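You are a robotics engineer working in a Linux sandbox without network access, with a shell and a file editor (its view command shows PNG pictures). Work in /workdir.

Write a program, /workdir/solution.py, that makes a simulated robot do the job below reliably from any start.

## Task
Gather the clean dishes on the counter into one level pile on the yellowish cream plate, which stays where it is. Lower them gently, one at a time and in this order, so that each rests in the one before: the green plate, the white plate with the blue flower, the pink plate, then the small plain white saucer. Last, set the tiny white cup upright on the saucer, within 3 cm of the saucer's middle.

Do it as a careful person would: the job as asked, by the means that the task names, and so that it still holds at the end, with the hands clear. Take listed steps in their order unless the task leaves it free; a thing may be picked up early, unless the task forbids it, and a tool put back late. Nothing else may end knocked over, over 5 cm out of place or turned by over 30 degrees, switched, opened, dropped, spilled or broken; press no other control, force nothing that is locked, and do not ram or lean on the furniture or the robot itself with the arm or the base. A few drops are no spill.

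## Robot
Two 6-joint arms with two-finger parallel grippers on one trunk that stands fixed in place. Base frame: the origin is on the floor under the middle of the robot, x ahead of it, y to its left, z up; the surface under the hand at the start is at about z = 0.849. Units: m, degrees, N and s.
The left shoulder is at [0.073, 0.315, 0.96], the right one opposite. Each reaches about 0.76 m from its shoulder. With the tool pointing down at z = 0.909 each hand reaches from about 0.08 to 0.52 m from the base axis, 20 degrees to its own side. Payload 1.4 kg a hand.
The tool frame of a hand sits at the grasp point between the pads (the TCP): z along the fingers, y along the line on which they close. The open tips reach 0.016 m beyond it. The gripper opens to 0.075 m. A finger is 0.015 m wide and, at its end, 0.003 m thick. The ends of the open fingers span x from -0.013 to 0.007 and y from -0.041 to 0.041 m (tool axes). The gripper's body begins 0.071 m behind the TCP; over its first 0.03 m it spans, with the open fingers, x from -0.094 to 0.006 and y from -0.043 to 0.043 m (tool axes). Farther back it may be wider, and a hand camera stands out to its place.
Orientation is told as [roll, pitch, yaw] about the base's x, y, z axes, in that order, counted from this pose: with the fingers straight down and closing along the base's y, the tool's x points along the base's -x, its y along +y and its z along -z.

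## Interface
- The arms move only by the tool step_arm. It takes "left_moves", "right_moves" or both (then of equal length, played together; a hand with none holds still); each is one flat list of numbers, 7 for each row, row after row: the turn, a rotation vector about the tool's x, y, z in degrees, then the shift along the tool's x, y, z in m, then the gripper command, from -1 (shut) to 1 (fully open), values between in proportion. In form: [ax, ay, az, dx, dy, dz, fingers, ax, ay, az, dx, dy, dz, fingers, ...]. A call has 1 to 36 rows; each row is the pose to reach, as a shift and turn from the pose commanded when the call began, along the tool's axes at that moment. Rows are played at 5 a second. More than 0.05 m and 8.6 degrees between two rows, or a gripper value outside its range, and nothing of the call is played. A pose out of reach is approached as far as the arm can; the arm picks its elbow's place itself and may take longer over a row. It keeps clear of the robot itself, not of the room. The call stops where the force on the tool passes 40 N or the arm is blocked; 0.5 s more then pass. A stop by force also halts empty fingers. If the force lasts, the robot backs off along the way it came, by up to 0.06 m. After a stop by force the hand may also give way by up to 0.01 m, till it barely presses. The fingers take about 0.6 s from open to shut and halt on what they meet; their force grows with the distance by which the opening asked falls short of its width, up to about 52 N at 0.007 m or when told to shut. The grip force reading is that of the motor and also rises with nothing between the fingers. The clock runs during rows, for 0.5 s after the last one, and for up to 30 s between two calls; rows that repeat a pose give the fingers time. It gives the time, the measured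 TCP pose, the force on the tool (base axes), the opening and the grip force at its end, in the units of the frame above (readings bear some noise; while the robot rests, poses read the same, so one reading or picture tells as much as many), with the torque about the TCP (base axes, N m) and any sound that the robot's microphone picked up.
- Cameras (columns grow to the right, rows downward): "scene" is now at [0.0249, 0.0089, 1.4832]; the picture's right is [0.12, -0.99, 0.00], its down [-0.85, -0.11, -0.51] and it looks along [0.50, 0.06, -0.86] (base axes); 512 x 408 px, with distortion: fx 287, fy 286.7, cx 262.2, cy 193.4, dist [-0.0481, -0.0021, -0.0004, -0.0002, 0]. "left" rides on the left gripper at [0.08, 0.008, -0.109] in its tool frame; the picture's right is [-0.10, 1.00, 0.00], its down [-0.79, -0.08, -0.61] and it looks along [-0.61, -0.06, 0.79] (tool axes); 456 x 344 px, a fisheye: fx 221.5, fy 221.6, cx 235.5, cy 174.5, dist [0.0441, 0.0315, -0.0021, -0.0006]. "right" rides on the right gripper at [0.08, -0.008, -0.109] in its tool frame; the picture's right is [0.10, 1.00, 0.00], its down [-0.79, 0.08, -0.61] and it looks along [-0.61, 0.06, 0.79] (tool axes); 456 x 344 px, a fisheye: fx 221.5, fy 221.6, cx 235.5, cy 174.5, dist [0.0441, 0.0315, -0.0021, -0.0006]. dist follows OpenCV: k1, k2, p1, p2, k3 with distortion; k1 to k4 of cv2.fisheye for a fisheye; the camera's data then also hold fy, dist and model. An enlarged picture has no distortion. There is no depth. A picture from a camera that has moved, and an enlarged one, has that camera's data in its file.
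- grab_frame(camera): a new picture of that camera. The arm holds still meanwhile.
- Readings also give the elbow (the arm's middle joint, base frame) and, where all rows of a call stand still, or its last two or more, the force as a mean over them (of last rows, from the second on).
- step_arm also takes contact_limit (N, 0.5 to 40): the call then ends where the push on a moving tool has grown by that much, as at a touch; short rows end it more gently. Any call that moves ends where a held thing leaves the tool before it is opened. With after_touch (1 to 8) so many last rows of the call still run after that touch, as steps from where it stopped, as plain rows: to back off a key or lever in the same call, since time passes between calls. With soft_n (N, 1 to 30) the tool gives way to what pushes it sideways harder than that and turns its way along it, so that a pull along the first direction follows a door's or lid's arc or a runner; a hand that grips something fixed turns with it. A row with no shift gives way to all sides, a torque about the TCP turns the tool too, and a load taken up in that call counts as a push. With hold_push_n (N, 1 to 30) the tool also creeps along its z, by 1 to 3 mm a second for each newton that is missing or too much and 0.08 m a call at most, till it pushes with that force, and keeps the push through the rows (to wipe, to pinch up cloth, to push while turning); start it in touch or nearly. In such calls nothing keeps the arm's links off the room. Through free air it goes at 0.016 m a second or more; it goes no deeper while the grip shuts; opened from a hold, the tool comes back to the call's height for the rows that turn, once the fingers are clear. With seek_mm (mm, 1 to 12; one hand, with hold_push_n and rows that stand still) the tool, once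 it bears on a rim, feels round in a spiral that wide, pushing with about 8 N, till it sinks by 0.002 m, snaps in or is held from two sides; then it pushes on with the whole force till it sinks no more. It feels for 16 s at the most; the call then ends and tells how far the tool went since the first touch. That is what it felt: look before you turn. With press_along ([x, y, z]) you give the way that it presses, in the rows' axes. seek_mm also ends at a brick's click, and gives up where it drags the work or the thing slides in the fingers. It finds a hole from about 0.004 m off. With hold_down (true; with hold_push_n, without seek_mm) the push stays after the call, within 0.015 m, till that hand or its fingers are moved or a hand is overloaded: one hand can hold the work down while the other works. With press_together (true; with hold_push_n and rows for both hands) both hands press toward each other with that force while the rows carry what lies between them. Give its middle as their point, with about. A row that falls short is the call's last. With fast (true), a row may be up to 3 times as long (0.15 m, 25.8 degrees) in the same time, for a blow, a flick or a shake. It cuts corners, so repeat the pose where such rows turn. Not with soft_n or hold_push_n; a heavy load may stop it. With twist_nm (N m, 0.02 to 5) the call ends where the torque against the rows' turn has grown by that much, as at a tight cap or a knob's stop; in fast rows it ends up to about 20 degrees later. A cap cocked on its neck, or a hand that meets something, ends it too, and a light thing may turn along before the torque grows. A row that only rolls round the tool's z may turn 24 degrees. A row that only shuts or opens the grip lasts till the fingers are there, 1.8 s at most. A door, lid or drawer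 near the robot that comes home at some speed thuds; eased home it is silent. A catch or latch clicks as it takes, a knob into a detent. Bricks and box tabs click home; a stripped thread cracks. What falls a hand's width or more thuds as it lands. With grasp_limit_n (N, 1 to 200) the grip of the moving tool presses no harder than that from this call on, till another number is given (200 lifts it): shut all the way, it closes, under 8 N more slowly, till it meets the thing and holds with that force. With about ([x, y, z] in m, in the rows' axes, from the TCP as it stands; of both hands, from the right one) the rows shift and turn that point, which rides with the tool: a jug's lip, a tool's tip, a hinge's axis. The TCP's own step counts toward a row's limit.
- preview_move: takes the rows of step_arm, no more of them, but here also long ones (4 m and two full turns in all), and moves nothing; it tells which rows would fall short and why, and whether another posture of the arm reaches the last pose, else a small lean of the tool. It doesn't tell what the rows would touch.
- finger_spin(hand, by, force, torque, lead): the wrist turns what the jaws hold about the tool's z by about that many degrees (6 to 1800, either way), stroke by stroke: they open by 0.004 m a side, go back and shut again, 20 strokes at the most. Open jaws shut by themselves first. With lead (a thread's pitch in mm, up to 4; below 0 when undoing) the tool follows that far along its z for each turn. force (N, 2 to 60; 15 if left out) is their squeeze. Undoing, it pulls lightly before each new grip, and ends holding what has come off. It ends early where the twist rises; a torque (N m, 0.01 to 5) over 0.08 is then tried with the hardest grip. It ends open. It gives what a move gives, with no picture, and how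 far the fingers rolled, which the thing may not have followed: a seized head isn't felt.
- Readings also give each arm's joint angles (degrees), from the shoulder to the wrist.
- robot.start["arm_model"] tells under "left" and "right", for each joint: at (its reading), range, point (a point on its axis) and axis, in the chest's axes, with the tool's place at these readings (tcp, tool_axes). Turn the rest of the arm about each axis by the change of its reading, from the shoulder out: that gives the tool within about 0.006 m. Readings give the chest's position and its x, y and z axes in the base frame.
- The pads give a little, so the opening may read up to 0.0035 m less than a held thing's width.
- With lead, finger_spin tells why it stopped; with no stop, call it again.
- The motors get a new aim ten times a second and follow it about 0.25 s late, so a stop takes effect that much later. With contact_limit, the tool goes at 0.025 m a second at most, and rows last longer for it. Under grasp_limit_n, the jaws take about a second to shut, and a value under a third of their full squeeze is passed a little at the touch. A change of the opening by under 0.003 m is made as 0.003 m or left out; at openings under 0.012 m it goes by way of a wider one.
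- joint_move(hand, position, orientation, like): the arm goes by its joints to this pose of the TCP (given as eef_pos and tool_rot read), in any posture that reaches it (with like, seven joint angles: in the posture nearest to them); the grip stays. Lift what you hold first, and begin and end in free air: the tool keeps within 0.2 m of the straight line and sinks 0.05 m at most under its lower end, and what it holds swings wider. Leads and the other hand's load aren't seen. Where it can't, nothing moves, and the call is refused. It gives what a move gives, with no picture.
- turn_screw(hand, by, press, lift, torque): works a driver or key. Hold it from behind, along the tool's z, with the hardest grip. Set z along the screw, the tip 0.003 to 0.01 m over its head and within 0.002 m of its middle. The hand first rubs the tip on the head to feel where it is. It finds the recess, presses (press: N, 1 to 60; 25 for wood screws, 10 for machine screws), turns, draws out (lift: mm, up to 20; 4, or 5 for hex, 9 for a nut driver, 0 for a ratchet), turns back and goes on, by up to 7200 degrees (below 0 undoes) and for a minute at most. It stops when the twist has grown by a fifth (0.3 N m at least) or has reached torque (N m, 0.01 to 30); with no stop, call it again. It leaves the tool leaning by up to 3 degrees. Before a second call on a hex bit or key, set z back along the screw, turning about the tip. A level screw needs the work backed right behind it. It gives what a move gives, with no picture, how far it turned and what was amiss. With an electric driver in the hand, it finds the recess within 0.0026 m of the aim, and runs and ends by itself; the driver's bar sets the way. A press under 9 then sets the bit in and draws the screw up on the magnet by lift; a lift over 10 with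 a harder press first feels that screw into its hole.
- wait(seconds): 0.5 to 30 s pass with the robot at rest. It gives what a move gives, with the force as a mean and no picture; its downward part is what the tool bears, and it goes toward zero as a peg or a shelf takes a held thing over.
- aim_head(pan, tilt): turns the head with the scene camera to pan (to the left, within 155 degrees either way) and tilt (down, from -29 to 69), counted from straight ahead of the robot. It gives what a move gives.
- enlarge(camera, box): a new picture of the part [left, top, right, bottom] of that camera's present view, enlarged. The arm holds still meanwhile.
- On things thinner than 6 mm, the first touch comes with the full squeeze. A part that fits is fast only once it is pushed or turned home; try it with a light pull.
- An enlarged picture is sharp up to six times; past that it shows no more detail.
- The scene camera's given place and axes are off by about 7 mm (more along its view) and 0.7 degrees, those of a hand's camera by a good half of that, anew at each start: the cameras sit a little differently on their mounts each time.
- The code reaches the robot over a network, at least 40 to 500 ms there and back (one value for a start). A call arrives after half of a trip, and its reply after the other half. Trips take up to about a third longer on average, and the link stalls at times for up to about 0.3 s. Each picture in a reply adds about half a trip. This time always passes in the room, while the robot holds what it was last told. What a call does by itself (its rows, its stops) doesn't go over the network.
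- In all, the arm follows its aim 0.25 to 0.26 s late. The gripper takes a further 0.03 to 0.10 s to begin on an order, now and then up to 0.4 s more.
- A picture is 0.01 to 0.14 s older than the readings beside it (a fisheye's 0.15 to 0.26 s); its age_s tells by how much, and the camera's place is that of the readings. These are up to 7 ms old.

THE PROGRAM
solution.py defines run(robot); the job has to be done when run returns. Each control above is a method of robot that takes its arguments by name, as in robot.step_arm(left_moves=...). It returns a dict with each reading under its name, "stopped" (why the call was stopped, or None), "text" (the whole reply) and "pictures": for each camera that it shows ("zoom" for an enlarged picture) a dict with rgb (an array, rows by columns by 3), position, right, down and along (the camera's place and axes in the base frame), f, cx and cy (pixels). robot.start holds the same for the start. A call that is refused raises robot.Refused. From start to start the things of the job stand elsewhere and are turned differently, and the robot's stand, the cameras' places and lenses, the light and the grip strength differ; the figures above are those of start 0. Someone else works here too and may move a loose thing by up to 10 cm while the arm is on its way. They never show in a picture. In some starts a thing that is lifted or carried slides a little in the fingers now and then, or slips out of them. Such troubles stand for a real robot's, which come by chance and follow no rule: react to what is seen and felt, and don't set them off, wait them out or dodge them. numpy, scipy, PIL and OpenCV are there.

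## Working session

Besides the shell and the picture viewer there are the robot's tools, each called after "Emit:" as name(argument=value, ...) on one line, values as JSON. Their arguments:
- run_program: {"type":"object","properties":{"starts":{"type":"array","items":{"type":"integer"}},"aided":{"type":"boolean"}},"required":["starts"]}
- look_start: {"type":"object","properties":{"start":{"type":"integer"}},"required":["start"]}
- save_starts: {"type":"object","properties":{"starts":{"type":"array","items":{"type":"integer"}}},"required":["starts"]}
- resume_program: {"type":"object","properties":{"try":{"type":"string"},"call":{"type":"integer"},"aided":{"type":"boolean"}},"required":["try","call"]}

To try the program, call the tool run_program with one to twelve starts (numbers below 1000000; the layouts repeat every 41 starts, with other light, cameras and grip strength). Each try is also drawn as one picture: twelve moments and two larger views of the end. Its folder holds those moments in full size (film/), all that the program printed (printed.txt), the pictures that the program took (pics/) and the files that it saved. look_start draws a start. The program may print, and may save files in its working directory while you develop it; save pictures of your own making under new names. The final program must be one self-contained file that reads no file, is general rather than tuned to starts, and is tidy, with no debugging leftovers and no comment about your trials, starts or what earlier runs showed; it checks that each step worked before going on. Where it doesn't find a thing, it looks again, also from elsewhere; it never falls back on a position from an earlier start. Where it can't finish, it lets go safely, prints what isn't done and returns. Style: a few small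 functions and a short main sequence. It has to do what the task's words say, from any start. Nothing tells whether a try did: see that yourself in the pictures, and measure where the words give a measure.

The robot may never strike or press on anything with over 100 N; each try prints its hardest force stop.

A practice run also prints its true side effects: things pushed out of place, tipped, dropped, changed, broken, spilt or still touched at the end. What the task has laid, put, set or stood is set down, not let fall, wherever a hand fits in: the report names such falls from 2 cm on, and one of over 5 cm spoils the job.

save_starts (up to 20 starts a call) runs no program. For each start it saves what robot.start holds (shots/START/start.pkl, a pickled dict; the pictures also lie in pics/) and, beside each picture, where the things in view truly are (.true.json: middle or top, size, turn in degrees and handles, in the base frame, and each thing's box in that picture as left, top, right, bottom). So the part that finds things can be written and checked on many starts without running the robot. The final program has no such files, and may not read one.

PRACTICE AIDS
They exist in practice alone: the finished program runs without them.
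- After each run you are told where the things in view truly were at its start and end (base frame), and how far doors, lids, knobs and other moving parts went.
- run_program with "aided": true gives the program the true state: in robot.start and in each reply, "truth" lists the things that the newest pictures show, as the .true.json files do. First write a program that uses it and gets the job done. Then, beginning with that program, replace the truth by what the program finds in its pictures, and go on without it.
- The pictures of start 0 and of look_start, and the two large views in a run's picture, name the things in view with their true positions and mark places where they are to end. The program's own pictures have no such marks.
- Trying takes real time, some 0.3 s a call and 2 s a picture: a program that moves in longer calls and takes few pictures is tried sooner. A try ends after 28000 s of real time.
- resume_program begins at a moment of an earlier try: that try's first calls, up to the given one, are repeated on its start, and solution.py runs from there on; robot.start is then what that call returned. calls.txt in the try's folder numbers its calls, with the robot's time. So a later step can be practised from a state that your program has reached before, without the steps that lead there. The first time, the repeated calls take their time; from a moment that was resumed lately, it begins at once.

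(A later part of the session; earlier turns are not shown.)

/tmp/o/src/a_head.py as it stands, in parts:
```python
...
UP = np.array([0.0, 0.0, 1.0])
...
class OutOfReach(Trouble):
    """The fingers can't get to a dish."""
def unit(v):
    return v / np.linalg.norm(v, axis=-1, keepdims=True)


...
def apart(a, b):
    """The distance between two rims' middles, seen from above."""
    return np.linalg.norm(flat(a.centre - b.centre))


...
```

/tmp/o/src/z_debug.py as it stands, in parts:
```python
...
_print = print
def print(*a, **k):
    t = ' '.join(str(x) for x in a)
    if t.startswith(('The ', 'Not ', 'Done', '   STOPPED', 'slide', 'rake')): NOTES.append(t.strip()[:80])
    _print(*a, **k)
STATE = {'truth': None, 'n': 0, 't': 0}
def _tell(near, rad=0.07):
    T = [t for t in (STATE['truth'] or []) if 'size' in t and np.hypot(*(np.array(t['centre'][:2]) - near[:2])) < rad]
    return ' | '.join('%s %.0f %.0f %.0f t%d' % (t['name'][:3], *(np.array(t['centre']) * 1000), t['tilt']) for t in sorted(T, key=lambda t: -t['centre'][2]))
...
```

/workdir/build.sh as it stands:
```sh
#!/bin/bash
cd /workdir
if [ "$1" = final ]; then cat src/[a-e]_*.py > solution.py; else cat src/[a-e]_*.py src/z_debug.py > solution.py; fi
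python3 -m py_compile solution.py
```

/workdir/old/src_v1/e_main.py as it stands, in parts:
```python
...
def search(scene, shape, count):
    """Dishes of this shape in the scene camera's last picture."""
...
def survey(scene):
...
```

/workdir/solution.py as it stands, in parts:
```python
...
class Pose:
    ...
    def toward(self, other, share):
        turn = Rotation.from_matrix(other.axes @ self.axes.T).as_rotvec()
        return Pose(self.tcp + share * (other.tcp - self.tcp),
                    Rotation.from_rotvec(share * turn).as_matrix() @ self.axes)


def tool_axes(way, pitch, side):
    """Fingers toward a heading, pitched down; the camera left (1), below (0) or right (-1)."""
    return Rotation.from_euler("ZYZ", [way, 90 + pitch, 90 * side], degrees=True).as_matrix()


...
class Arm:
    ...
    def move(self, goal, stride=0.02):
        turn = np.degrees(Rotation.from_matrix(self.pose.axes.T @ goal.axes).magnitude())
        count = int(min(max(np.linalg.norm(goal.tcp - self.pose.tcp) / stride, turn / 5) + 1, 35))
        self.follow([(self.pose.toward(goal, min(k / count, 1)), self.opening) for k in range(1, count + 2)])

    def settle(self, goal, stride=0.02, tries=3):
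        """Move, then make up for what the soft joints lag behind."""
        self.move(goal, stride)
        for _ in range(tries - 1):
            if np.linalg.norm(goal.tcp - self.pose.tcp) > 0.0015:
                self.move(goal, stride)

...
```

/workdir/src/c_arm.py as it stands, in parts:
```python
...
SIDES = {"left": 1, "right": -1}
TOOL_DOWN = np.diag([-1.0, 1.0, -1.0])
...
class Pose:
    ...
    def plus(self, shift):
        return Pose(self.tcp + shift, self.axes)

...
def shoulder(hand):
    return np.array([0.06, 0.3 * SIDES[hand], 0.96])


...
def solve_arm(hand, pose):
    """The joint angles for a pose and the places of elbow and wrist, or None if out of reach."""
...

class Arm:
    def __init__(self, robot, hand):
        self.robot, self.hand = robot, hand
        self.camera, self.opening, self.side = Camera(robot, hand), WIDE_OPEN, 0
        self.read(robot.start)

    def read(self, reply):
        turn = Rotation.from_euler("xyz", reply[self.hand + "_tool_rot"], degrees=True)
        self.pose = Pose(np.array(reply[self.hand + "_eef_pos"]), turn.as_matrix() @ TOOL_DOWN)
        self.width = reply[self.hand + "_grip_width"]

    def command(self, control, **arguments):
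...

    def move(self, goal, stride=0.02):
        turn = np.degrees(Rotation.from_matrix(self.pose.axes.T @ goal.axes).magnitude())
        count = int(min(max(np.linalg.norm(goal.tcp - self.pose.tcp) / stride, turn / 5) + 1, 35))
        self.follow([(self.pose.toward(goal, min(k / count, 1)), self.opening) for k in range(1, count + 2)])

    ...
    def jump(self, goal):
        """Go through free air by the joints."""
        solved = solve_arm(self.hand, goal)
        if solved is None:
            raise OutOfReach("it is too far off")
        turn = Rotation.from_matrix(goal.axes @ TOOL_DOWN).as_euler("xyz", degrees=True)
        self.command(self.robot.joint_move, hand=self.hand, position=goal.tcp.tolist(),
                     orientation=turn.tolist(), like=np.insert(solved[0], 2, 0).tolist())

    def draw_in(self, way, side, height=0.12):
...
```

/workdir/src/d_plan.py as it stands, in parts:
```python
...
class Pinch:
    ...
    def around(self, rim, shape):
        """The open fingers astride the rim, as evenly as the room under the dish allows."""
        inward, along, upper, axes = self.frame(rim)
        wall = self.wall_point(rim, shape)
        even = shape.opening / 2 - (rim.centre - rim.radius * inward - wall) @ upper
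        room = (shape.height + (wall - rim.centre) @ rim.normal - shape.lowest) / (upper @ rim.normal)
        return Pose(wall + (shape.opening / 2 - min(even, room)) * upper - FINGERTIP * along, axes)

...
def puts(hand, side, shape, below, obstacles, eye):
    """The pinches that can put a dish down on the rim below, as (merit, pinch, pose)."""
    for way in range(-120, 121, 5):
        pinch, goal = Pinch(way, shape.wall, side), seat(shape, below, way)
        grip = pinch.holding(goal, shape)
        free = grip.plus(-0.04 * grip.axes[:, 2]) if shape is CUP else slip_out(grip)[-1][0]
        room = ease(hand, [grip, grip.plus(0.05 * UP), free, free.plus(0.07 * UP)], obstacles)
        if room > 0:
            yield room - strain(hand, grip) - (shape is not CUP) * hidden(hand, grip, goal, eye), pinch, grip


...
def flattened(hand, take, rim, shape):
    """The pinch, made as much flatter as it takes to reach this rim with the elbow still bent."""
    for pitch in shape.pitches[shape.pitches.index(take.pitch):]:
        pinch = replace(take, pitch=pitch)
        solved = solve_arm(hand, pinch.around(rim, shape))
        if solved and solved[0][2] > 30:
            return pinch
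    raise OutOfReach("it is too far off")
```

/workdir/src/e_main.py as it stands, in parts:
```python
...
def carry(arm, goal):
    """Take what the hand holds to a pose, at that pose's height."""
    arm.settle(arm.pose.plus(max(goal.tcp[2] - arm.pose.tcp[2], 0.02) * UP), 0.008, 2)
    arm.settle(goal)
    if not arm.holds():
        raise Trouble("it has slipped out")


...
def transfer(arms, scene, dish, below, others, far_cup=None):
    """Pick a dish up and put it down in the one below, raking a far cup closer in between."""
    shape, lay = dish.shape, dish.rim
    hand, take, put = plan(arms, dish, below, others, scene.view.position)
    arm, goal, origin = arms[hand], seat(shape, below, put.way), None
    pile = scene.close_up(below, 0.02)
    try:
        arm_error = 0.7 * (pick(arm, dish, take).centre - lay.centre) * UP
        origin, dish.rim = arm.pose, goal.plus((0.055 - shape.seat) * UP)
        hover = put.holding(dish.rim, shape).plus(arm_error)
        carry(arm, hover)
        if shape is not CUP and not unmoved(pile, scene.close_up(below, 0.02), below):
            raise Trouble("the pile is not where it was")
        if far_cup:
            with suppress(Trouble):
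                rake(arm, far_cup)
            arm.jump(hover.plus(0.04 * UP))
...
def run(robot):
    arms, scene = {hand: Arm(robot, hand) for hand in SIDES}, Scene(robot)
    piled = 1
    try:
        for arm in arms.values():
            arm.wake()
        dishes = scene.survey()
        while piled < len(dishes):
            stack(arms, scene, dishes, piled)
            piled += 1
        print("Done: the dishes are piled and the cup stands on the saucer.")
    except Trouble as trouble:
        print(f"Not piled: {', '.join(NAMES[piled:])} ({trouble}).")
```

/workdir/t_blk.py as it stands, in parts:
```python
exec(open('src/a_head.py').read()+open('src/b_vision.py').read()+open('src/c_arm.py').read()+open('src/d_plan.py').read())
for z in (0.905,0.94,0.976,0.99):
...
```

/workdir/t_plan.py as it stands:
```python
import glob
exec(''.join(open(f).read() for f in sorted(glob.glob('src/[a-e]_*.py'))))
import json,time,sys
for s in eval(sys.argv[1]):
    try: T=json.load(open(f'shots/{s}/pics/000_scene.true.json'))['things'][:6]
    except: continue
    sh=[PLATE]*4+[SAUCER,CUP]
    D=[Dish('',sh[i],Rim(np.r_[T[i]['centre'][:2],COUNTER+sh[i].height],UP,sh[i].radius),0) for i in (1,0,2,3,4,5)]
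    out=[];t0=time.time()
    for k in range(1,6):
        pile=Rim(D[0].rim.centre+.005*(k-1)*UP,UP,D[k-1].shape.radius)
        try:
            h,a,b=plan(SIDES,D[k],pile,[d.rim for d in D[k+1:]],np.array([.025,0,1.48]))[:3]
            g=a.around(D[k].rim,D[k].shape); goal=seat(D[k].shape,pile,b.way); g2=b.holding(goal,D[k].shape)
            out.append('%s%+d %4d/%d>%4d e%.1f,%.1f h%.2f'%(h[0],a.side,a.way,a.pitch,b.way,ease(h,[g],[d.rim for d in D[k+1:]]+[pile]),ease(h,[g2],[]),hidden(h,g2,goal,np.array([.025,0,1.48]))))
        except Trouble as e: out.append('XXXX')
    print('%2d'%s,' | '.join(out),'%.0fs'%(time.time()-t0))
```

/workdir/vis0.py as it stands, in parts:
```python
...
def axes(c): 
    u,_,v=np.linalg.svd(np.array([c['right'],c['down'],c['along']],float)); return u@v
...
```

View /workdir/runs/022_start229/film.png

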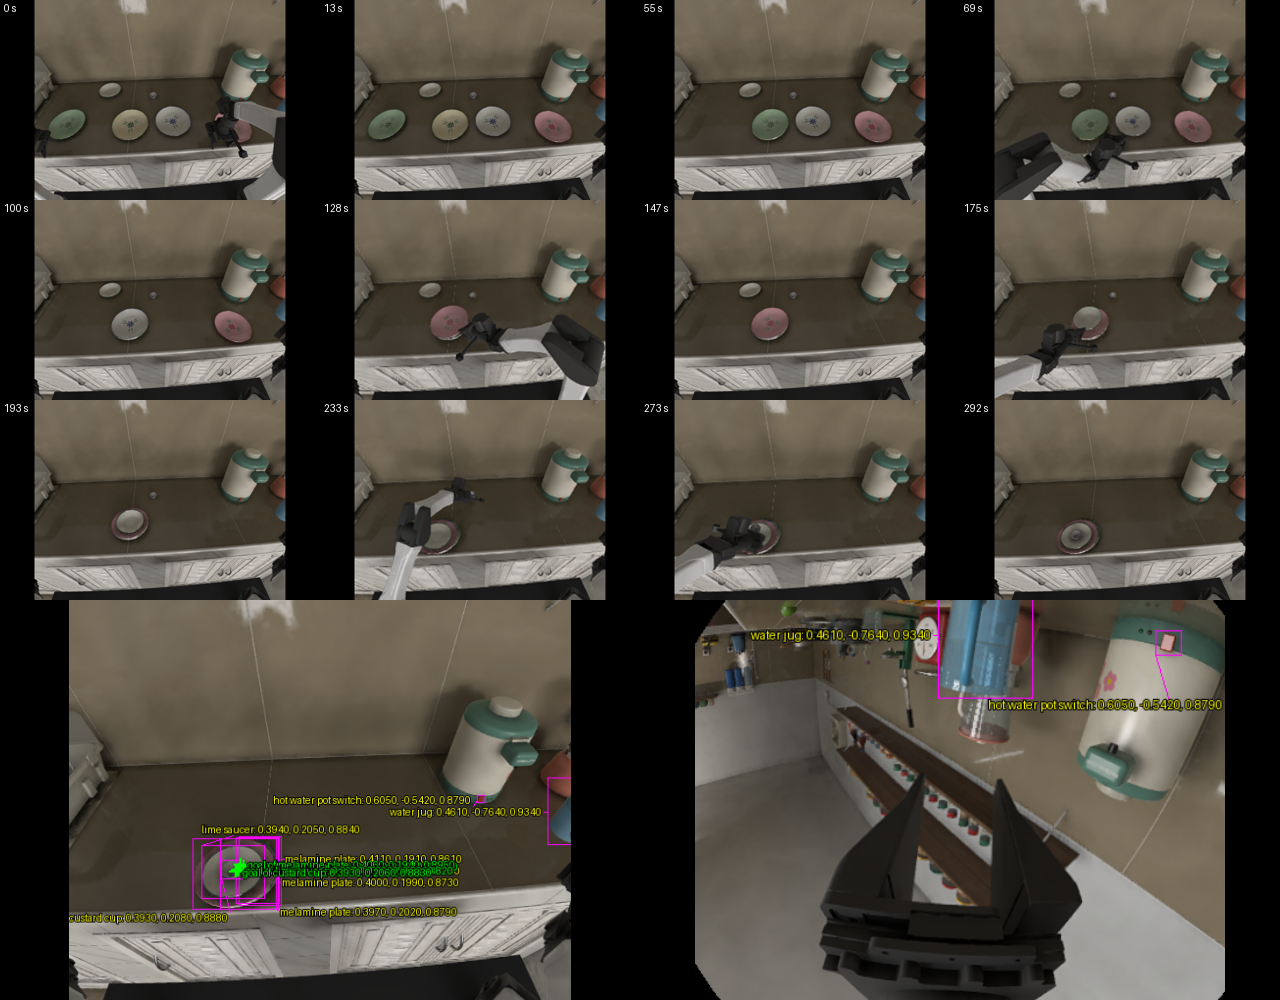

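```bash
cd /workdir && sed -n '220,246p' runs/022_start229/calls.txt | tr '\n' ';'; cat > src/x_lift.py <<'EOF'

PEEK = False
def run(robot):
    a = Arm(robot, 'left'); a.opening = 0
    def show(tag):
        r = robot.grab_frame(camera='scene'); STATE['truth'] = r.get('truth')
        robot.grab_frame(camera='left')
        _print(tag, (a.pose.tcp * 1000).round(), 'pitch %.1f' % -np.degrees(np.arcsin(a.pose.axes[2, 2])), _tell(np.array([.5, .12, 0]), 0.3))
    show('start')
    a.settle(Pose(np.array([.6737, .032, .9337]), a.pose.axes), 0.008, 2); show('lifted')
    start, goal = a.pose, Pose(np.array([.4552, .1547, .9337]), tool_axes(-15, 57, -1))
    for s in np.linspace(0, 1, 7)[1:]:
        a.move(start.toward(goal, s)); show('%.2f' % s)
EOF
cat src/[a-e]_*.py src/z_debug.py src/x_lift.py > solution.py
```

```text
220 193.6 s enlarge;221 195.0 s enlarge;222 196.6 s joint_move;223 198.6 s joint_move;224 200.2 s step_arm;225 200.3 s grab_frame;226 200.4 s enlarge;227 202.8 s step_arm;228 202.9 s grab_frame;229 203.1 s enlarge;230 204.4 s step_arm;231 204.5 s grab_frame;232 204.7 s enlarge;233 206.0 s step_arm;234 207.2 s step_arm;235 208.6 s step_arm;236 209.9 s step_arm;237 211.5 s step_arm;238 213.9 s step_arm;239 214.9 s step_arm;240 218.3 s step_arm;241 219.6 s step_arm;242 220.6 s step_arm;243 220.7 s grab_frame;244 220.9 s enlarge;245 221.2 s grab_frame;246 223.0 s step_arm;
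```

Emit:
resume_program(try="022_start229", call=237, aided=true)

```text
start 229: the program ran to its end; ended at 227 s after 24 calls; force stops 0; side effects: custard cup is still touched; picture: runs/023_start229/film.png
truly, at the start (base frame, m): melamine plate middle [0.497, 0.509, 0.861], turned -162.0 degrees; melamine plate middle [0.476, 0.15, 0.861], turned -78.0 degrees; melamine plate middle [0.485, -0.089, 0.861], turned 178.0 degrees; melamine plate middle [0.425, -0.415, 0.861], turned 101.0 degrees; lime saucer middle [0.763, 0.319, 0.861], turned 44.0 degrees; custard cup middle [0.691, 0.019, 0.861], turned 176.0 degrees; hot water pot switch middle [0.605, -0.542, 0.879], turned to -10.0 degrees (shut -10.0, open 10.0)
truly, at the end (base frame, m): melamine plate middle [0.475, 0.149, 0.866], turned 148.0 degrees; melamine plate middle [0.476, 0.15, 0.861], turned -78.0 degrees; melamine plate middle [0.474, 0.149, 0.872], turned 167.0 degrees; melamine plate middle [0.476, 0.147, 0.877], turned 134.0 degrees; lime saucer middle [0.479, 0.146, 0.882], turned 29.0 degrees; custard cup middle [0.479, 0.145, 0.939], turned 177.0 degrees; water jug middle [0.461, -0.764, 0.934], turned 140.0 degrees; hot water pot switch middle [0.605, -0.542, 0.879], turned to -10.0 degrees (shut -10.0, open 10.0)
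truly, parts that move: hot water pot switch turns from -10 (shut) to 10 (open) degrees: -10 at the start, -10 to -10 on the way, -10 at the end; hot water pot lid turns from 0 (shut) to 80 (open) degrees: -0 at the start, -0 to -0 on the way, -0 at the end; hot water pump plate slides from 0 (shut) to 22 (open) mm: -0 at the start, -0 to -0 on the way, -0 at the end
start [674.  32. 859.] pitch 51.6 lim 479 146 882 t1 | mel 476 147 877 t1 | mel 474 149 872 t1 | mel 475 149 866 t0 | cus 689 21 865 t15 | mel 476 150 861 t0
      left at [675.5  31.6 964.4] err [ 1.8 -0.4 30.7] pitch 47.2 w 0.0043 F 0
lifted [676.  32. 964.] pitch 47.2 cus 695 18 945 t16 | lim 479 146 882 t1 | mel 476 147 877 t1 | mel 474 149 872 t1 | mel 475 149 866 t0 | mel 476 150 861 t0
0.17 [633.  54. 926.] pitch 52.5 cus 639 46 907 t11 | lim 479 146 882 t1 | mel 476 147 877 t1 | mel 474 149 872 t1 | mel 475 149 866 t0 | mel 476 150 861 t0
0.33 [606.  71. 960.] pitch 49.8 cus 625 59 967 t17 | lim 479 146 882 t1 | mel 476 147 877 t1 | mel 474 149 872 t1 | mel 475 149 866 t0 | mel 476 150 861 t0
0.50 [564.  95. 948.] pitch 52.2 cus 583 83 955 t15 | lim 479 146 882 t1 | mel 476 147 877 t1 | mel 474 149 872 t1 | mel 475 149 866 t0 | mel 476 150 861 t0
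0.67 [530. 112. 946.] pitch 53.6 cus 550 102 951 t13 | lim 479 146 882 t1 | mel 476 147 877 t1 | mel 474 149 872 t1 | mel 475 149 866 t0 | mel 476 150 861 t0
0.83 [491. 135. 939.] pitch 55.2 cus 511 124 943 t12 | lim 479 146 882 t1 | mel 476 147 877 t1 | mel 474 149 872 t1 | mel 475 149 866 t0 | mel 476 150 861 t0
1.00 [458. 154. 935.] pitch 56.8 cus 479 145 939 t10 | lim 479 146 882 t1 | mel 476 147 877 t1 | mel 474 149 872 t1 | mel 475 149 866 t0 | mel 476 150 861 t0
```

```bash
cd /workdir && cat runs/023_start229/calls.txt | tail -26 | tr '\n' ';'; cat > src/x_lift.py <<'EOF'

PEEK = False
def run(robot):
    a = Arm(robot, 'left'); a.opening = 0
    def cup():
        r = robot.grab_frame(camera='scene'); T = r.get('truth')
        return [(np.round(np.array(t['centre']) * 1000).tolist(), round(t['tilt'])) for t in T if t['name'].startswith('cus')]
    def show(r, tag): _print(tag, r['time'], np.round(np.array(r['left_eef_pos']) * 1000), r['left_joint angles'], r['left_wrist_force'], cup())
    show(robot.start, 'start')
    step = robot.step_arm
    class R:
        Refused = robot.Refused
        def step_arm(s, **k):
            r = step(**k); show(r, 'step%d %s' % (len(k['left_moves']) // 7, np.round(np.array(k['left_moves'][-4:-1]) * 1000)))
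            for _ in range(2): show(robot.wait(seconds=0.5), '   wait')
            return r
    a.robot = R()
    goal = Pose(np.array([.6737, .032, .9337]), a.pose.axes)
    a.move(goal, 0.008); a.move(goal, 0.008)
    start, goal = a.pose, Pose(np.array([.4552, .1547, .9337]), tool_axes(-15, 57, -1))
    for s in (0.17, 0.33, 0.5):
        a.move(start.toward(goal, s))
EOF
cat src/[a-e]_*.py src/z_debug.py src/x_lift.py > solution.py
```

```text
236 209.9 s step_arm;237 211.5 s step_arm;238 211.6 s grab_frame;239 211.8 s grab_frame;240 214.2 s step_arm;241 216.1 s step_arm;242 216.2 s grab_frame;243 216.3 s grab_frame;244 217.8 s step_arm;245 217.9 s grab_frame;246 218.1 s grab_frame;247 219.6 s step_arm;248 219.7 s grab_frame;249 219.8 s grab_frame;250 221.3 s step_arm;251 221.4 s grab_frame;252 221.6 s grab_frame;253 223.1 s step_arm;254 223.2 s grab_frame;255 223.4 s grab_frame;256 224.8 s step_arm;257 224.9 s grab_frame;258 225.1 s grab_frame;259 226.6 s step_arm;260 226.7 s grab_frame;261 226.8 s grab_frame;
```

Emit:
resume_program(try="022_start229", call=237, aided=true)

```text
start 229: the program ran to its end; ended at 234 s after 31 calls; force stops 0; side effects: custard cup is still touched; picture: runs/024_start229/film.png
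truly, at the start (base frame, m): melamine plate middle [0.497, 0.509, 0.861], turned -162.0 degrees; melamine plate middle [0.476, 0.15, 0.861], turned -78.0 degrees; melamine plate middle [0.485, -0.089, 0.861], turned 178.0 degrees; melamine plate middle [0.425, -0.415, 0.861], turned 101.0 degrees; lime saucer middle [0.763, 0.319, 0.861], turned 44.0 degrees; custard cup middle [0.691, 0.019, 0.861], turned 176.0 degrees; hot water pot switch middle [0.605, -0.542, 0.879], turned to -10.0 degrees (shut -10.0, open 10.0)
truly, at the end (base frame, m): melamine plate middle [0.475, 0.149, 0.866], turned 148.0 degrees; melamine plate middle [0.476, 0.15, 0.861], turned -78.0 degrees; melamine plate middle [0.474, 0.149, 0.872], turned 167.0 degrees; melamine plate middle [0.476, 0.147, 0.877], turned 134.0 degrees; lime saucer middle [0.479, 0.146, 0.882], turned 29.0 degrees; custard cup middle [0.583, 0.083, 0.957], turned 177.0 degrees; water jug middle [0.461, -0.764, 0.934], turned 140.0 degrees; hot water pot switch middle [0.605, -0.542, 0.879], turned to -10.0 degrees (shut -10.0, open 10.0)
truly, parts that move: hot water pot switch turns from -10 (shut) to 10 (open) degrees: -10 at the start, -10 to -10 on the way, -10 at the end
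start 211.5 [674.  32. 859.] [20.7, 67.5, 0.0, 39.3, 34.9, 93.4, 94.5] [-1.5, -0.1, 1.6] [([689.0, 21.0, 865.0], 15)]
step11 [  0. -46. -58.] 214.1 [664.  36. 879.] [20.6, 74.1, 0.0, 18.8, 53.5, 93.3, 94.5] [7.3, -3.0, -3.0] [([695.0, 19.0, 942.0], 18)]
   wait 215.3 [670.  34. 896.] [20.6, 73.0, 0.0, 18.7, 52.4, 93.3, 94.5] [6.0, -2.4, -1.9] [([678.0, 26.0, 904.0], 14)]
   wait 216.7 [668.  35. 893.] [20.6, 73.0, 0.0, 19.2, 52.5, 93.3, 94.5] [6.7, -1.3, -1.9] [([672.0, 28.0, 892.0], 12)]
step8 [  1. -38. -40.] 218.8 [675.  32. 966.] [20.6, 68.3, 0.0, 16.0, 53.0, 93.4, 94.5] [-3.8, 1.1, 0.4] [([682.0, 25.0, 923.0], 13)]
   wait 220.1 [677.  31. 970.] [20.6, 68.2, 0.0, 15.7, 52.5, 93.4, 94.5] [-3.7, 2.3, 2.1] [([674.0, 28.0, 871.0], 6)]
   wait 221.4 [674.  32. 964.] [20.6, 68.6, 0.0, 15.7, 53.4, 93.4, 94.5] [-2.7, 0.8, 1.6] [([686.0, 23.0, 905.0], 9)]
step4 [-10.  34. -24.] 223.0 [634.  54. 938.] [20.1, 48.4, 0.0, 57.4, 35.6, 93.3, 94.2] [-4.8, 1.1, -2.6] [([651.0, 42.0, 944.0], 15)]
   wait 224.2 [634.  54. 938.] [20.1, 48.4, 0.0, 57.4, 35.6, 93.3, 94.2] [-4.1, 1.0, -2.8] [([651.0, 42.0, 944.0], 15)]
   wait 225.7 [634.  54. 939.] [20.1, 48.4, 0.0, 57.4, 35.6, 93.3, 94.2] [-4.1, 1.5, -2.6] [([651.0, 42.0, 945.0], 15)]
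step4 [-10.  17. -35.] 227.2 [606.  72. 959.] [19.0, 37.9, 0.0, 71.9, 30.1, 92.1, 93.3] [10.2, -4.5, 1.0] [([624.0, 60.0, 965.0], 17)]
   wait 228.6 [606.  72. 958.] [19.0, 37.9, 0.0, 71.9, 30.1, 92.1, 93.3] [5.2, -2.1, 0.2] [([624.0, 60.0, 965.0], 17)]
   wait 229.8 [606.  72. 958.] [19.0, 37.9, 0.0, 72.0, 30.1, 92.1, 93.3] [4.7, -1.9, 0.4] [([624.0, 60.0, 965.0], 17)]
step4 [-10.  40. -22.] 231.4 [564.  94. 951.] [18.2, 28.5, 0.0, 87.3, 26.2, 92.0, 92.8] [8.7, -2.9, 0.6] [([583.0, 83.0, 957.0], 15)]
   wait 232.7 [564.  94. 950.] [18.2, 28.5, 0.0, 87.3, 26.2, 92.0, 92.8] [5.6, -1.2, -0.2] [([583.0, 83.0, 957.0], 15)]
   wait 234.0 [564.  94. 950.] [18.2, 28.5, 0.0, 87.3, 26.2, 92.0, 92.8] [4.6, -2.9, -0.5] [([583.0, 83.0, 957.0], 15)]
```

```bash
cd /workdir; cat > t_lift.py <<'EOF'
import glob,re,sys
exec(''.join(open(f).read() for f in sorted(glob.glob('src/[a-d]_*.py'))))
rows=[]
for f in sorted(sum([glob.glob('runs/%s*/printed.txt'%p) for p in sys.argv[1:]],[])):
    L=open(f).read().split('\n')
    for i,l in enumerate(L):
        if l.startswith('plan') and L[i+1].strip().startswith('('):
            g=re.search(r"\('(\w+)', Pinch\(way=(-?\d+), pitch=(\d+), side=(-?\d)\), Pinch\(way=(-?\d+)",L[i+1]); hand=g.group(1); way=int(g.group(2)); side=int(g.group(4))
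            last=None;lift=None;hov=None;seen=None;rim=None;pile=None
            for j in range(i+2,len(L)):
                m=L[j]
                if m.startswith(('shortfall','back_off','rake')): break
                h=re.search(r'(left|right) at \[(.*?)\] err \[(.*?)\] pitch (\S+)',m)
                if h:
                    p=(np.array(h.group(2).split(),float),np.array(h.group(3).split(),float),float(h.group(4)))
                    if L[j-1].startswith('carry') and lift is None: lift=p
                    elif lift is None: last=p
                    elif hov is None: hov=p
                h=re.search(r'find r\d+ H at \[(.*?)\]',m)
                if h and lift is None: rim=np.array(h.group(1).split(),float)
                h=re.search(r'find r\d+ S at \[(.*?)\] n \[(.*?)\] d \[(.*?)\]',m)
                if h and hov and seen is None: seen=np.array(h.group(3).split(),float)
                h=re.search(r'find r(\d+) H at \[(.*?)\] n \[(.*?)\] d \[(.*?)\]',m)
                if h and hov and h.group(1)=='24' and seen is None: seen=np.array(h.group(4).split(),float); cupd=True
                elif h and hov and h.group(1)=='72' and pile is None: pile=1; seen=seen-np.array(h.group(4).split(),float)
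            if last and lift:
                def elbow(t,p):
                    s=solve_arm(hand,Pose(t/1000,tool_axes(way,p,side))); return s[0][2] if s else 0
                rows.append((f[5:-12],l.split()[1],hand,elbow(last[0],last[2]),elbow(lift[0]-lift[1],last[2]),lift[1][2],None if seen is None else seen[2],rim[2]-872))
print(len(rows))
for r in sorted(rows,key=lambda r:r[4])[:30]: print('%s %s %s grip elbow %.0f lift elbow %.0f err %.1f'%r[:6],r[6])
for name in ('green','white','pink','saucer','cup'):
  for hand in SIDES:
    a=np.array([(r[6],r[7]) for r in rows if r[1]==name and r[2]==hand and r[6] is not None])
    if len(a)>2: print(name,hand,len(a),'mean %.1f sd %.1f'%(a[:,0].mean(),a[:,0].std()),np.sort(a[:,0])[:4].round(),np.sort(a[:,0])[-2:].round(),'slope %.2f'%np.polyfit(a[:,1],a[:,0],1)[0])
EOF
python3 t_lift.py 011 018 019 022
```

```text
239
011_start22 cup right grip elbow 43 lift elbow 0 err 7.6 -4.0
022_start229 cup left grip elbow 39 lift elbow 0 err 5.7 1.2
022_start236 cup left grip elbow 40 lift elbow 0 err -22.7 -2.2
018_start31 cup left grip elbow 45 lift elbow 15 err -11.2 -0.10000000000000003
011_start17 cup right grip elbow 30 lift elbow 18 err 17.0 -10.2
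022_start219 cup left grip elbow 47 lift elbow 26 err -1.4 -1.4000000000000001
011_start20 cup left grip elbow 45 lift elbow 28 err 5.1 -2.5
022_start209 cup left grip elbow 45 lift elbow 31 err -2.4 -5.699999999999999
018_start38 cup left grip elbow 48 lift elbow 32 err -7.1 -4.5
019_start143 cup left grip elbow 48 lift elbow 32 err 8.1 -2.9
022_start229 cup left grip elbow 49 lift elbow 33 err 8.8 -3.1999999999999997
022_start220 cup right grip elbow 44 lift elbow 33 err -5.7 -11.0
019_start127 cup left grip elbow 46 lift elbow 33 err 3.8 -7.5
011_start27 cup right grip elbow 39 lift elbow 34 err 0.7 -12.5
019_start139 cup left grip elbow 51 lift elbow 34 err -1.8 -2.1
022_start207 cup left grip elbow 52 lift elbow 34 err -10.3 -0.2999999999999998
018_start26 cup left grip elbow 46 lift elbow 35 err -0.2 -6.5
018_start29 cup right grip elbow 50 lift elbow 36 err 3.1 -4.1
018_start33 cup right grip elbow 47 lift elbow 37 err -0.0 -6.0
018_start24 cup left grip elbow 52 lift elbow 37 err 6.1 4.300000000000001
019_start142 cup left grip elbow 45 lift elbow 37 err -4.9 -2.1
022_start231 cup left grip elbow 48 lift elbow 38 err 0.9 -6.9
018_start28 pink left grip elbow 43 lift elbow 38 err 2.6 14.6
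019_start131 cup left grip elbow 54 lift elbow 39 err -1.4 -1.4000000000000001
018_start35 cup left grip elbow 56 lift elbow 40 err -6.7 1.9
019_start140 cup left grip elbow 55 lift elbow 41 err -7.7 -3.0
019_start39 cup right grip elbow 58 lift elbow 42 err 4.4 -3.3
011_start2 cup left grip elbow 47 lift elbow 43 err 1.6 0.5
019_start40 cup left grip elbow 56 lift elbow 43 err -7.3 -3.4
018_start24 pink left grip elbow 50 lift elbow 44 err -1.1 3.6
green left 45 mean -2.0 sd 5.0 [-14. -13. -12.  -9.] [6. 7.] slope -0.19
green right 3 mean 5.8 sd 2.4 [2. 8. 8.] [8. 8.] slope 0.41
white left 20 mean 3.7 sd 6.2 [-8. -5. -5. -2.] [12. 15.] slope -0.07
white right 28 mean -0.1 sd 11.4 [-31. -31. -12.  -9.] [16. 17.] slope -0.54
pink left 20 mean 10.5 sd 8.9 [-11.  -6.   3.   4.] [24. 26.] slope 0.07
pink right 28 mean -1.9 sd 9.3 [-30. -12. -11. -11.] [15. 16.] slope -0.45
saucer left 41 mean -4.0 sd 4.3 [-10. -10.  -9.  -9.] [4. 7.] slope -0.07
cup left 34 mean -2.5 sd 2.9 [-8. -8. -7. -6.] [4. 4.] slope -0.11
cup right 10 mean -7.7 sd 3.2 [-12. -11. -10. -10.] [-4. -3.] slope 0.01
```

```bash
cd /workdir && rm -rf old/src_v6 && cp -r src old/src_v6 && python3 - <<'EOF'
def sub(path, a, b):
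    s=open(path).read(); assert s.count(a)==1,(path,a,s.count(a)); open(path,'w').write(s.replace(a,b))
sub('src/c_arm.py','''class Arm:
''','''def reaches(hand, pose):
    """Whether the arm gets to a pose with its elbow still bent; a straight arm shakes."""
    solved = solve_arm(hand, pose)
    return solved is not None and solved[0][2] > 30


def within_reach(hand, pose):
    """The pose, drawn toward the shoulder as far as need be."""
    while not reaches(hand, pose):
        pose = pose.plus(0.001 * unit(shoulder(hand) + 0.1 * UP - pose.tcp))
    return pose


class Arm:
''')
sub('src/c_arm.py','''    def move(self, goal, stride=0.02):
''','''    def move(self, goal, stride=0.02):
        goal = within_reach(self.hand, goal)
''')
sub('src/c_arm.py','''        solved = solve_arm(self.hand, goal)
        if solved is None:
            raise OutOfReach("it is too far off")
        turn = Rotation.from_matrix(goal.axes @ TOOL_DOWN).as_euler("xyz", degrees=True)
        self.command(self.robot.joint_move, hand=self.hand, position=goal.tcp.tolist(),
                     orientation=turn.tolist(), like=np.insert(solved[0], 2, 0).tolist())
''','''        goal = within_reach(self.hand, goal)
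        angles = np.insert(solve_arm(self.hand, goal)[0], 2, 0)
        turn = Rotation.from_matrix(goal.axes @ TOOL_DOWN).as_euler("xyz", degrees=True)
        self.command(self.robot.joint_move, hand=self.hand, position=goal.tcp.tolist(),
                     orientation=turn.tolist(), like=angles.tolist())
''')
sub('src/d_plan.py','''    """The pinch, made as much flatter as it takes to reach this rim with the elbow still bent."""
''','''    """The pinch, made as much flatter as it takes to reach this rim."""
''')
sub('src/d_plan.py','''        solved = solve_arm(hand, pinch.around(rim, shape))
        if solved and solved[0][2] > 30:
''','''        if reaches(hand, pinch.around(rim, shape)):
''')
sub('src/d_plan.py','grip.plus(0.05 * UP), free,','grip.plus(0.075 * UP), free,')
sub('src/e_main.py','''    """Take what the hand holds to a pose, at that pose's height."""
    arm.settle(arm.pose.plus(max(goal.tcp[2] - arm.pose.tcp[2], 0.02) * UP), 0.008, 2)
''','''    """Lift what the hand holds, then take it to a pose, climbing the last 3 cm on the way."""
    arm.settle(arm.pose.plus(max(goal.tcp[2] - 0.03 - arm.pose.tcp[2], 0.02) * UP), 0.008, 2)
''')
sub('src/e_main.py','goal.plus((0.055 - shape.seat) * UP)','goal.plus((0.085 - shape.seat) * UP)')
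EOF
grep -n "within_reach" -A6 src/c_arm.py | head -30
```

```text
65:def within_reach(hand, pose):
66-    """The pose, drawn toward the shoulder as far as need be."""
67-    while not reaches(hand, pose):
68-        pose = pose.plus(0.001 * unit(shoulder(hand) + 0.1 * UP - pose.tcp))
69-    return pose
70-
71-
--
105:        goal = within_reach(self.hand, goal)
106-        turn = np.degrees(Rotation.from_matrix(self.pose.axes.T @ goal.axes).magnitude())
107-        count = int(min(max(np.linalg.norm(goal.tcp - self.pose.tcp) / stride, turn / 5) + 1, 35))
108-        self.follow([(self.pose.toward(goal, min(k / count, 1)), self.opening) for k in range(1, count + 2)])
109-
110-    def settle(self, goal, stride=0.02, tries=3):
111-        """Move, then make up for what the soft joints lag behind."""
--
122:        goal = within_reach(self.hand, goal)
123-        angles = np.insert(solve_arm(self.hand, goal)[0], 2, 0)
124-        turn = Rotation.from_matrix(goal.axes @ TOOL_DOWN).as_euler("xyz", degrees=True)
125-        self.command(self.robot.joint_move, hand=self.hand, position=goal.tcp.tolist(),
126-                     orientation=turn.tolist(), like=angles.tolist())
127-
128-    def draw_in(self, way, side, height=0.12):
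```

```bash
cd /workdir && python3 - <<'EOF'
def sub(path, a, b):
    s=open(path).read(); assert s.count(a)==1,(path,a,s.count(a)); open(path,'w').write(s.replace(a,b))
sub('src/c_arm.py','unit(shoulder(hand) + 0.1 * UP - pose.tcp)','unit(shoulder(hand) - pose.tcp)')
sub('src/e_main.py','''        dishes = scene.survey()
        while''','''        dishes = scene.survey()
        home = dishes[0].rim
        while''')
sub('src/e_main.py','''        print("Done: the dishes are piled and the cup stands on the saucer.")
''','''        if apart(dishes[-2].rim, home) > 0.04:
            print("The dishes are piled, but not where the cream plate stood at first.")
        else:
            print("Done: the dishes are piled and the cup stands on the saucer.")
''')
EOF
python3 t_plan.py "range(41)" > v/plan_new2.txt; python3 - <<'EOF'
for a,b in zip(open('/workdir/v/plan_new.txt'),open('/workdir/v/plan_new2.txt')):
    A,B=a.split('|'),b.split('|')
    for k,(x,y) in enumerate(zip(A,B)):
        x,y=x.strip(),y.strip()
        if k==4: x,y=x.rsplit(' ',1)[0],y.rsplit(' ',1)[0]
        if x!=y: print(a[:2],k,x,'  ->  ',y)
EOF
./build.sh
```

```text
(no output)
```

Emit:
run_program(starts=[229,233,236,153,28,31], aided=true)

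```text
start 229: the program ran to its end; ended at 247 s after 278 calls; force stops 0; side effects: none; picture: runs/025_start229/film.png
truly, at the start (base frame, m): melamine plate middle [0.497, 0.509, 0.861], turned -162.0 degrees; melamine plate middle [0.476, 0.15, 0.861], turned -78.0 degrees; melamine plate middle [0.485, -0.089, 0.861], turned 178.0 degrees; melamine plate middle [0.425, -0.415, 0.861], turned 101.0 degrees; lime saucer middle [0.763, 0.319, 0.861], turned 44.0 degrees; custard cup middle [0.691, 0.019, 0.861], turned 176.0 degrees; hot water pot switch middle [0.605, -0.542, 0.879], turned to -10.0 degrees (shut -10.0, open 10.0)
truly, at the end (base frame, m): melamine plate middle [0.475, 0.148, 0.866], turned 150.0 degrees; melamine plate middle [0.477, 0.15, 0.861], turned -78.0 degrees; melamine plate middle [0.477, 0.149, 0.872], turned 166.0 degrees; melamine plate middle [0.476, 0.149, 0.877], turned 133.0 degrees; lime saucer middle [0.463, 0.16, 0.882], turned 27.0 degrees; custard cup middle [0.462, 0.16, 0.885], turned 176.0 degrees; water jug middle [0.461, -0.764, 0.934], turned 140.0 degrees; hot water pot switch middle [0.605, -0.542, 0.879], turned to -10.0 degrees (shut -10.0, open 10.0)
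truly, parts that move: hot water pot switch turns from -10 (shut) to 10 (open) degrees: -10 at the start, -10 to -10 on the way, -10 at the end; hot water pot lid turns from 0 (shut) to 80 (open) degrees: -0 at the start, -0 to -0 on the way, -0 at the end; hot water pump plate slides from 0 (shut) to 22 (open) mm: -0 at the start, -0 to -0 on the way, -0 at the end
                                                                                                                                                                                                                                                                                                                                                                                                                                                                                                                                                                                                                                                                                                                                                                                                                                                                                                                                                                                                                                                                                                                                                                                                                                                                                                                                                                                                                                                                                                                                                                                                                                                                                                                                                                                                                                                                                                                                                                                                                                                                                                              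                                                                                                                                                                                                                                                                                                                                                                                                                
SUMMARY Done: the dishes are piled and the cup stands on the saucer.

start 233: the program ran to its end; ended at 342 s after 293 calls; force stops 0; side effects: none; picture: runs/025_start233/film.png
truly, at the start (base frame, m): melamine plate middle [0.477, 0.373, 0.861], turned 12.0 degrees; melamine plate middle [0.404, 0.043, 0.861], turned -170.0 degrees; melamine plate middle [0.41, -0.193, 0.861], turned 87.0 degrees; melamine plate middle [0.433, -0.43, 0.861], turned -90.0 degrees; lime saucer middle [0.725, 0.175, 0.861], turned 63.0 degrees; custard cup middle [0.655, -0.122, 0.861], turned -112.0 degrees; drainer cover middle [0.589, 0.828, 1.071], turned to -0.0 degrees (shut 0.0, open 112.0)
truly, at the end (base frame, m): melamine plate middle [0.405, 0.047, 0.866], turned -34.0 degrees; melamine plate middle [0.404, 0.044, 0.861], turned -170.0 degrees; melamine plate middle [0.404, 0.045, 0.871], turned 148.0 degrees; melamine plate middle [0.403, 0.042, 0.877], turned -53.0 degrees; lime saucer middle [0.405, 0.039, 0.882], turned 40.0 degrees; custard cup middle [0.405, 0.042, 0.885], turned -97.0 degrees; hot water pot switch middle [0.605, -0.642, 0.879], turned to -10.0 degrees (shut -10.0, open 10.0); water jug middle [0.461, -0.864, 0.934], turned 140.0 degrees; drainer cover middle [0.589, 0.828, 1.071], turned to -0.0 degrees (shut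 0.0, open 112.0); hot water pot middle [0.68, -0.66, 0.974], turned -90.0 degrees
truly, parts that move: drainer cover turns from 0 (shut) to 112 (open) degrees: -0 at the start, -0 to -0 on the way, -0 at the end; hot water pot switch turns from -10 (shut) to 10 (open) degrees: -10 at the start, -10 to -10 on the way, -10 at the end; hot water pot lid turns from 0 (shut) to 80 (open) degrees: -0 at the start, -0 to -0 on the way, -0 at the end; hot water pump plate slides from 0 (shut) to 22 (open) mm: -0 at the start, -0 to -0 on the way, -0 at the end
                                                                                                                                                                                                                                                                                                                                                                                                                                                                                                                                                                                                                                                                                                                                                                                                                                                                                                                                                                                                                                                                                                                                                                                                                                                                                                                                                                                                                                                                                                                                                                                                                                                                                                                                                                                                                                                                                                             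                                                                                                                                                                                                                                                                                                                                                                                                                                                                                                                                                                       
SUMMARY The saucer: a dish is not where it was || Done: the dishes are piled and the cup stands on the saucer.

start 236: the program ran to its end; ended at 246 s after 275 calls; force stops 0; side effects: none; picture: runs/025_start236/film.png
truly, at the start (base frame, m): melamine plate middle [0.395, 0.496, 0.861], turned -97.0 degrees; melamine plate middle [0.392, 0.151, 0.861], turned 76.0 degrees; melamine plate middle [0.46, -0.1, 0.861], turned 0.0 degrees; melamine plate middle [0.469, -0.315, 0.861], turned 94.0 degrees; lime saucer middle [0.655, 0.378, 0.861], turned 9.0 degrees; custard cup middle [0.742, 0.166, 0.861], turned 5.0 degrees; hot water pot switch middle [0.605, -0.542, 0.879], turned to -10.0 degrees (shut -10.0, open 10.0)
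truly, at the end (base frame, m): melamine plate middle [0.392, 0.151, 0.866], turned -154.0 degrees; melamine plate middle [0.393, 0.151, 0.861], turned 76.0 degrees; melamine plate middle [0.393, 0.15, 0.872], turned 49.0 degrees; melamine plate middle [0.391, 0.151, 0.877], turned 118.0 degrees; lime saucer middle [0.391, 0.152, 0.882], turned -55.0 degrees; custard cup middle [0.392, 0.149, 0.885], turned 0.0 degrees; water jug middle [0.461, -0.764, 0.934], turned 140.0 degrees; hot water pot switch middle [0.605, -0.542, 0.879], turned to -10.0 degrees (shut -10.0, open 10.0); hot water pot middle [0.68, -0.56, 0.974], turned -90.0 degrees
truly, parts that move: hot water pot switch turns from -10 (shut) to 10 (open) degrees: -10 at the start, -10 to -10 on the way, -10 at the end; hot water pot lid turns from 0 (shut) to 80 (open) degrees: -0 at the start, -0 to -0 on the way, -0 at the end; hot water pump plate slides from 0 (shut) to 22 (open) mm: -0 at the start, -0 to -0 on the way, -0 at the end
                                                                                                                                                                                                                                                                                                                                                                                                                                                                                                                                                                                                                                                                                                                                                                                                                                                                                                                                                                                                                                                                                                                                                                                                                                                                                                                                                                                                                               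                                                                                                                                                                                                                                                                                                                                                                                                                                                                                                                                                                                                                                                                                                                                                                                                                                                                                                                                                                                                                                                                                               
SUMMARY Done: the dishes are piled and the cup stands on the saucer.

start 153: the program ran to its end; ended at 293 s after 274 calls; force stops 0; side effects: none; picture: runs/025_start153/film.png
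truly, at the start (base frame, m): melamine plate middle [0.543, 0.371, 0.861], turned 87.0 degrees; melamine plate middle [0.515, 0.143, 0.861], turned -172.0 degrees; melamine plate middle [0.512, -0.109, 0.861], turned 2.0 degrees; melamine plate middle [0.521, -0.344, 0.861], turned 91.0 degrees; lime saucer middle [0.838, 0.251, 0.861], turned 158.0 degrees; custard cup middle [0.674, -0.003, 0.861], turned -158.0 degrees; hot water pot switch middle [0.705, -0.542, 0.879], turned to -10.0 degrees (shut -10.0, open 10.0)
truly, at the end (base frame, m): melamine plate middle [0.515, 0.145, 0.866], turned 75.0 degrees; melamine plate middle [0.515, 0.143, 0.861], turned -172.0 degrees; melamine plate middle [0.512, 0.142, 0.871], turned 23.0 degrees; melamine plate middle [0.513, 0.143, 0.876], turned 126.0 degrees; lime saucer middle [0.513, 0.14, 0.881], turned 141.0 degrees; custard cup middle [0.514, 0.146, 0.885], turned -165.0 degrees; water jug middle [0.561, -0.764, 0.934], turned 140.0 degrees
truly, parts that move: hot water pot switch turns from -10 (shut) to 10 (open) degrees: -10 at the start, -10 to -10 on the way, -10 at the end; narrow cupboard door turns from 0 (shut) to 105 (open) degrees: 0 at the start, 0 to 0 on the way, 0 at the end
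                                                                                                                                                                                                                                                                                                                                                                                                                                                                                                                                                                                                                                                                                                                                                                                                                                                                                                                                                                                                                                                                                                                                                                                                                                                                                                                                                                                                                                                                                                                                                                                                                                                                                                                                                                                                                                                                                                                                                                                                                                                                                                                                                                                                                                                                                                                                                                                                                                                                                                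                              
SUMMARY Done: the dishes are piled and the cup stands on the saucer.

start 28: the program ran to its end; ended at 260 s after 299 calls; force stops 0; side effects: none; picture: runs/025_start28/film.png
truly, at the start (base frame, m): melamine plate middle [0.477, 0.373, 0.861], turned 12.0 degrees; melamine plate middle [0.404, 0.043, 0.861], turned -170.0 degrees; melamine plate middle [0.41, -0.193, 0.861], turned 87.0 degrees; melamine plate middle [0.433, -0.43, 0.861], turned -90.0 degrees; lime saucer middle [0.725, 0.175, 0.861], turned 63.0 degrees; custard cup middle [0.655, -0.122, 0.861], turned -112.0 degrees; drainer cover middle [0.589, 0.828, 1.071], turned to -0.0 degrees (shut 0.0, open 112.0)
truly, at the end (base frame, m): melamine plate middle [0.404, 0.047, 0.866], turned -33.0 degrees; melamine plate middle [0.404, 0.043, 0.861], turned -170.0 degrees; melamine plate middle [0.404, 0.05, 0.871], turned 149.0 degrees; melamine plate middle [0.403, 0.044, 0.877], turned -51.0 degrees; lime saucer middle [0.406, 0.043, 0.882], turned 27.0 degrees; custard cup middle [0.409, 0.044, 0.885], turned -73.0 degrees; hot water pot switch middle [0.605, -0.642, 0.879], turned to -10.0 degrees (shut -10.0, open 10.0); water jug middle [0.461, -0.864, 0.934], turned 140.0 degrees; drainer cover middle [0.589, 0.828, 1.071], turned to -0.0 degrees (shut 0.0, open 112.0); hot water pot middle [0.68, -0.66, 0.974], turned -90.0 degrees
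truly, parts that move: drainer cover turns from 0 (shut) to 112 (open) degrees: -0 at the start, -0 to -0 on the way, -0 at the end; hot water pot switch turns from -10 (shut) to 10 (open) degrees: -10 at the start, -10 to -10 on the way, -10 at the end; hot water pot lid turns from 0 (shut) to 80 (open) degrees: -0 at the start, -0 to -0 on the way, -0 at the end; hot water pump plate slides from 0 (shut) to 22 (open) mm: -0 at the start, -0 to -0 on the way, -0 at the end
                                                                                                                                                                                                                                                                                                                                                                                                                                                                                                                                                                                                                                                                                                                                                                                                                                                                                                                                                                                                                                                                                                                                                                                                                                                                                                                                                                                                                                                                                                                                                                                                                                                                                                                                                                                                                                                                                                                                                                                                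                                                                                                                                                                                                                                                                                                                                                                                                                                                                         
SUMMARY The cup: the fingers are not in line with its rim || Done: the dishes are piled and the cup stands on the saucer.

start 31: the program ran to its end; ended at 225 s after 275 calls; force stops 0; side effects: none; picture: runs/025_start31/film.png
truly, at the start (base frame, m): melamine plate middle [0.395, 0.496, 0.861], turned -97.0 degrees; melamine plate middle [0.392, 0.151, 0.861], turned 76.0 degrees; melamine plate middle [0.46, -0.1, 0.861], turned 0.0 degrees; melamine plate middle [0.469, -0.315, 0.861], turned 94.0 degrees; lime saucer middle [0.655, 0.378, 0.861], turned 9.0 degrees; custard cup middle [0.742, 0.166, 0.861], turned 5.0 degrees; hot water pot switch middle [0.605, -0.542, 0.879], turned to -10.0 degrees (shut -10.0, open 10.0)
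truly, at the end (base frame, m): melamine plate middle [0.391, 0.152, 0.866], turned -148.0 degrees; melamine plate middle [0.392, 0.151, 0.861], turned 75.0 degrees; melamine plate middle [0.392, 0.151, 0.871], turned 48.0 degrees; melamine plate middle [0.391, 0.153, 0.877], turned 118.0 degrees; lime saucer middle [0.393, 0.154, 0.881], turned -54.0 degrees; custard cup middle [0.395, 0.155, 0.885], turned -8.0 degrees; water jug middle [0.461, -0.764, 0.934], turned 140.0 degrees; hot water pot switch middle [0.605, -0.542, 0.879], turned to -10.0 degrees (shut -10.0, open 10.0); hot water pot middle [0.68, -0.56, 0.974], turned -90.0 degrees
truly, parts that move: hot water pot switch turns from -10 (shut) to 10 (open) degrees: -10 at the start, -10 to -10 on the way, -10 at the end; hot water pot lid turns from 0 (shut) to 80 (open) degrees: -0 at the start, -0 to -0 on the way, -0 at the end; hot water pump plate slides from 0 (shut) to 22 (open) mm: -0 at the start, -0 to -0 on the way, -0 at the end
                                                                                                                                                                                                                                                                                                                                                                                                                                                                                                                                                                                                                                                                                                                                                                                                                                                                                                                                                                                                                                                                                                                                                                                                                                                                                                                                                                                                                             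                                                                                                                                                                                                                                                                                                                                                                                                                                                                                                                                                                                                                                                                                                                                                                                                                                                                                                                                                                                                                                                                                                 
SUMMARY Done: the dishes are piled and the cup stands on the saucer.
```

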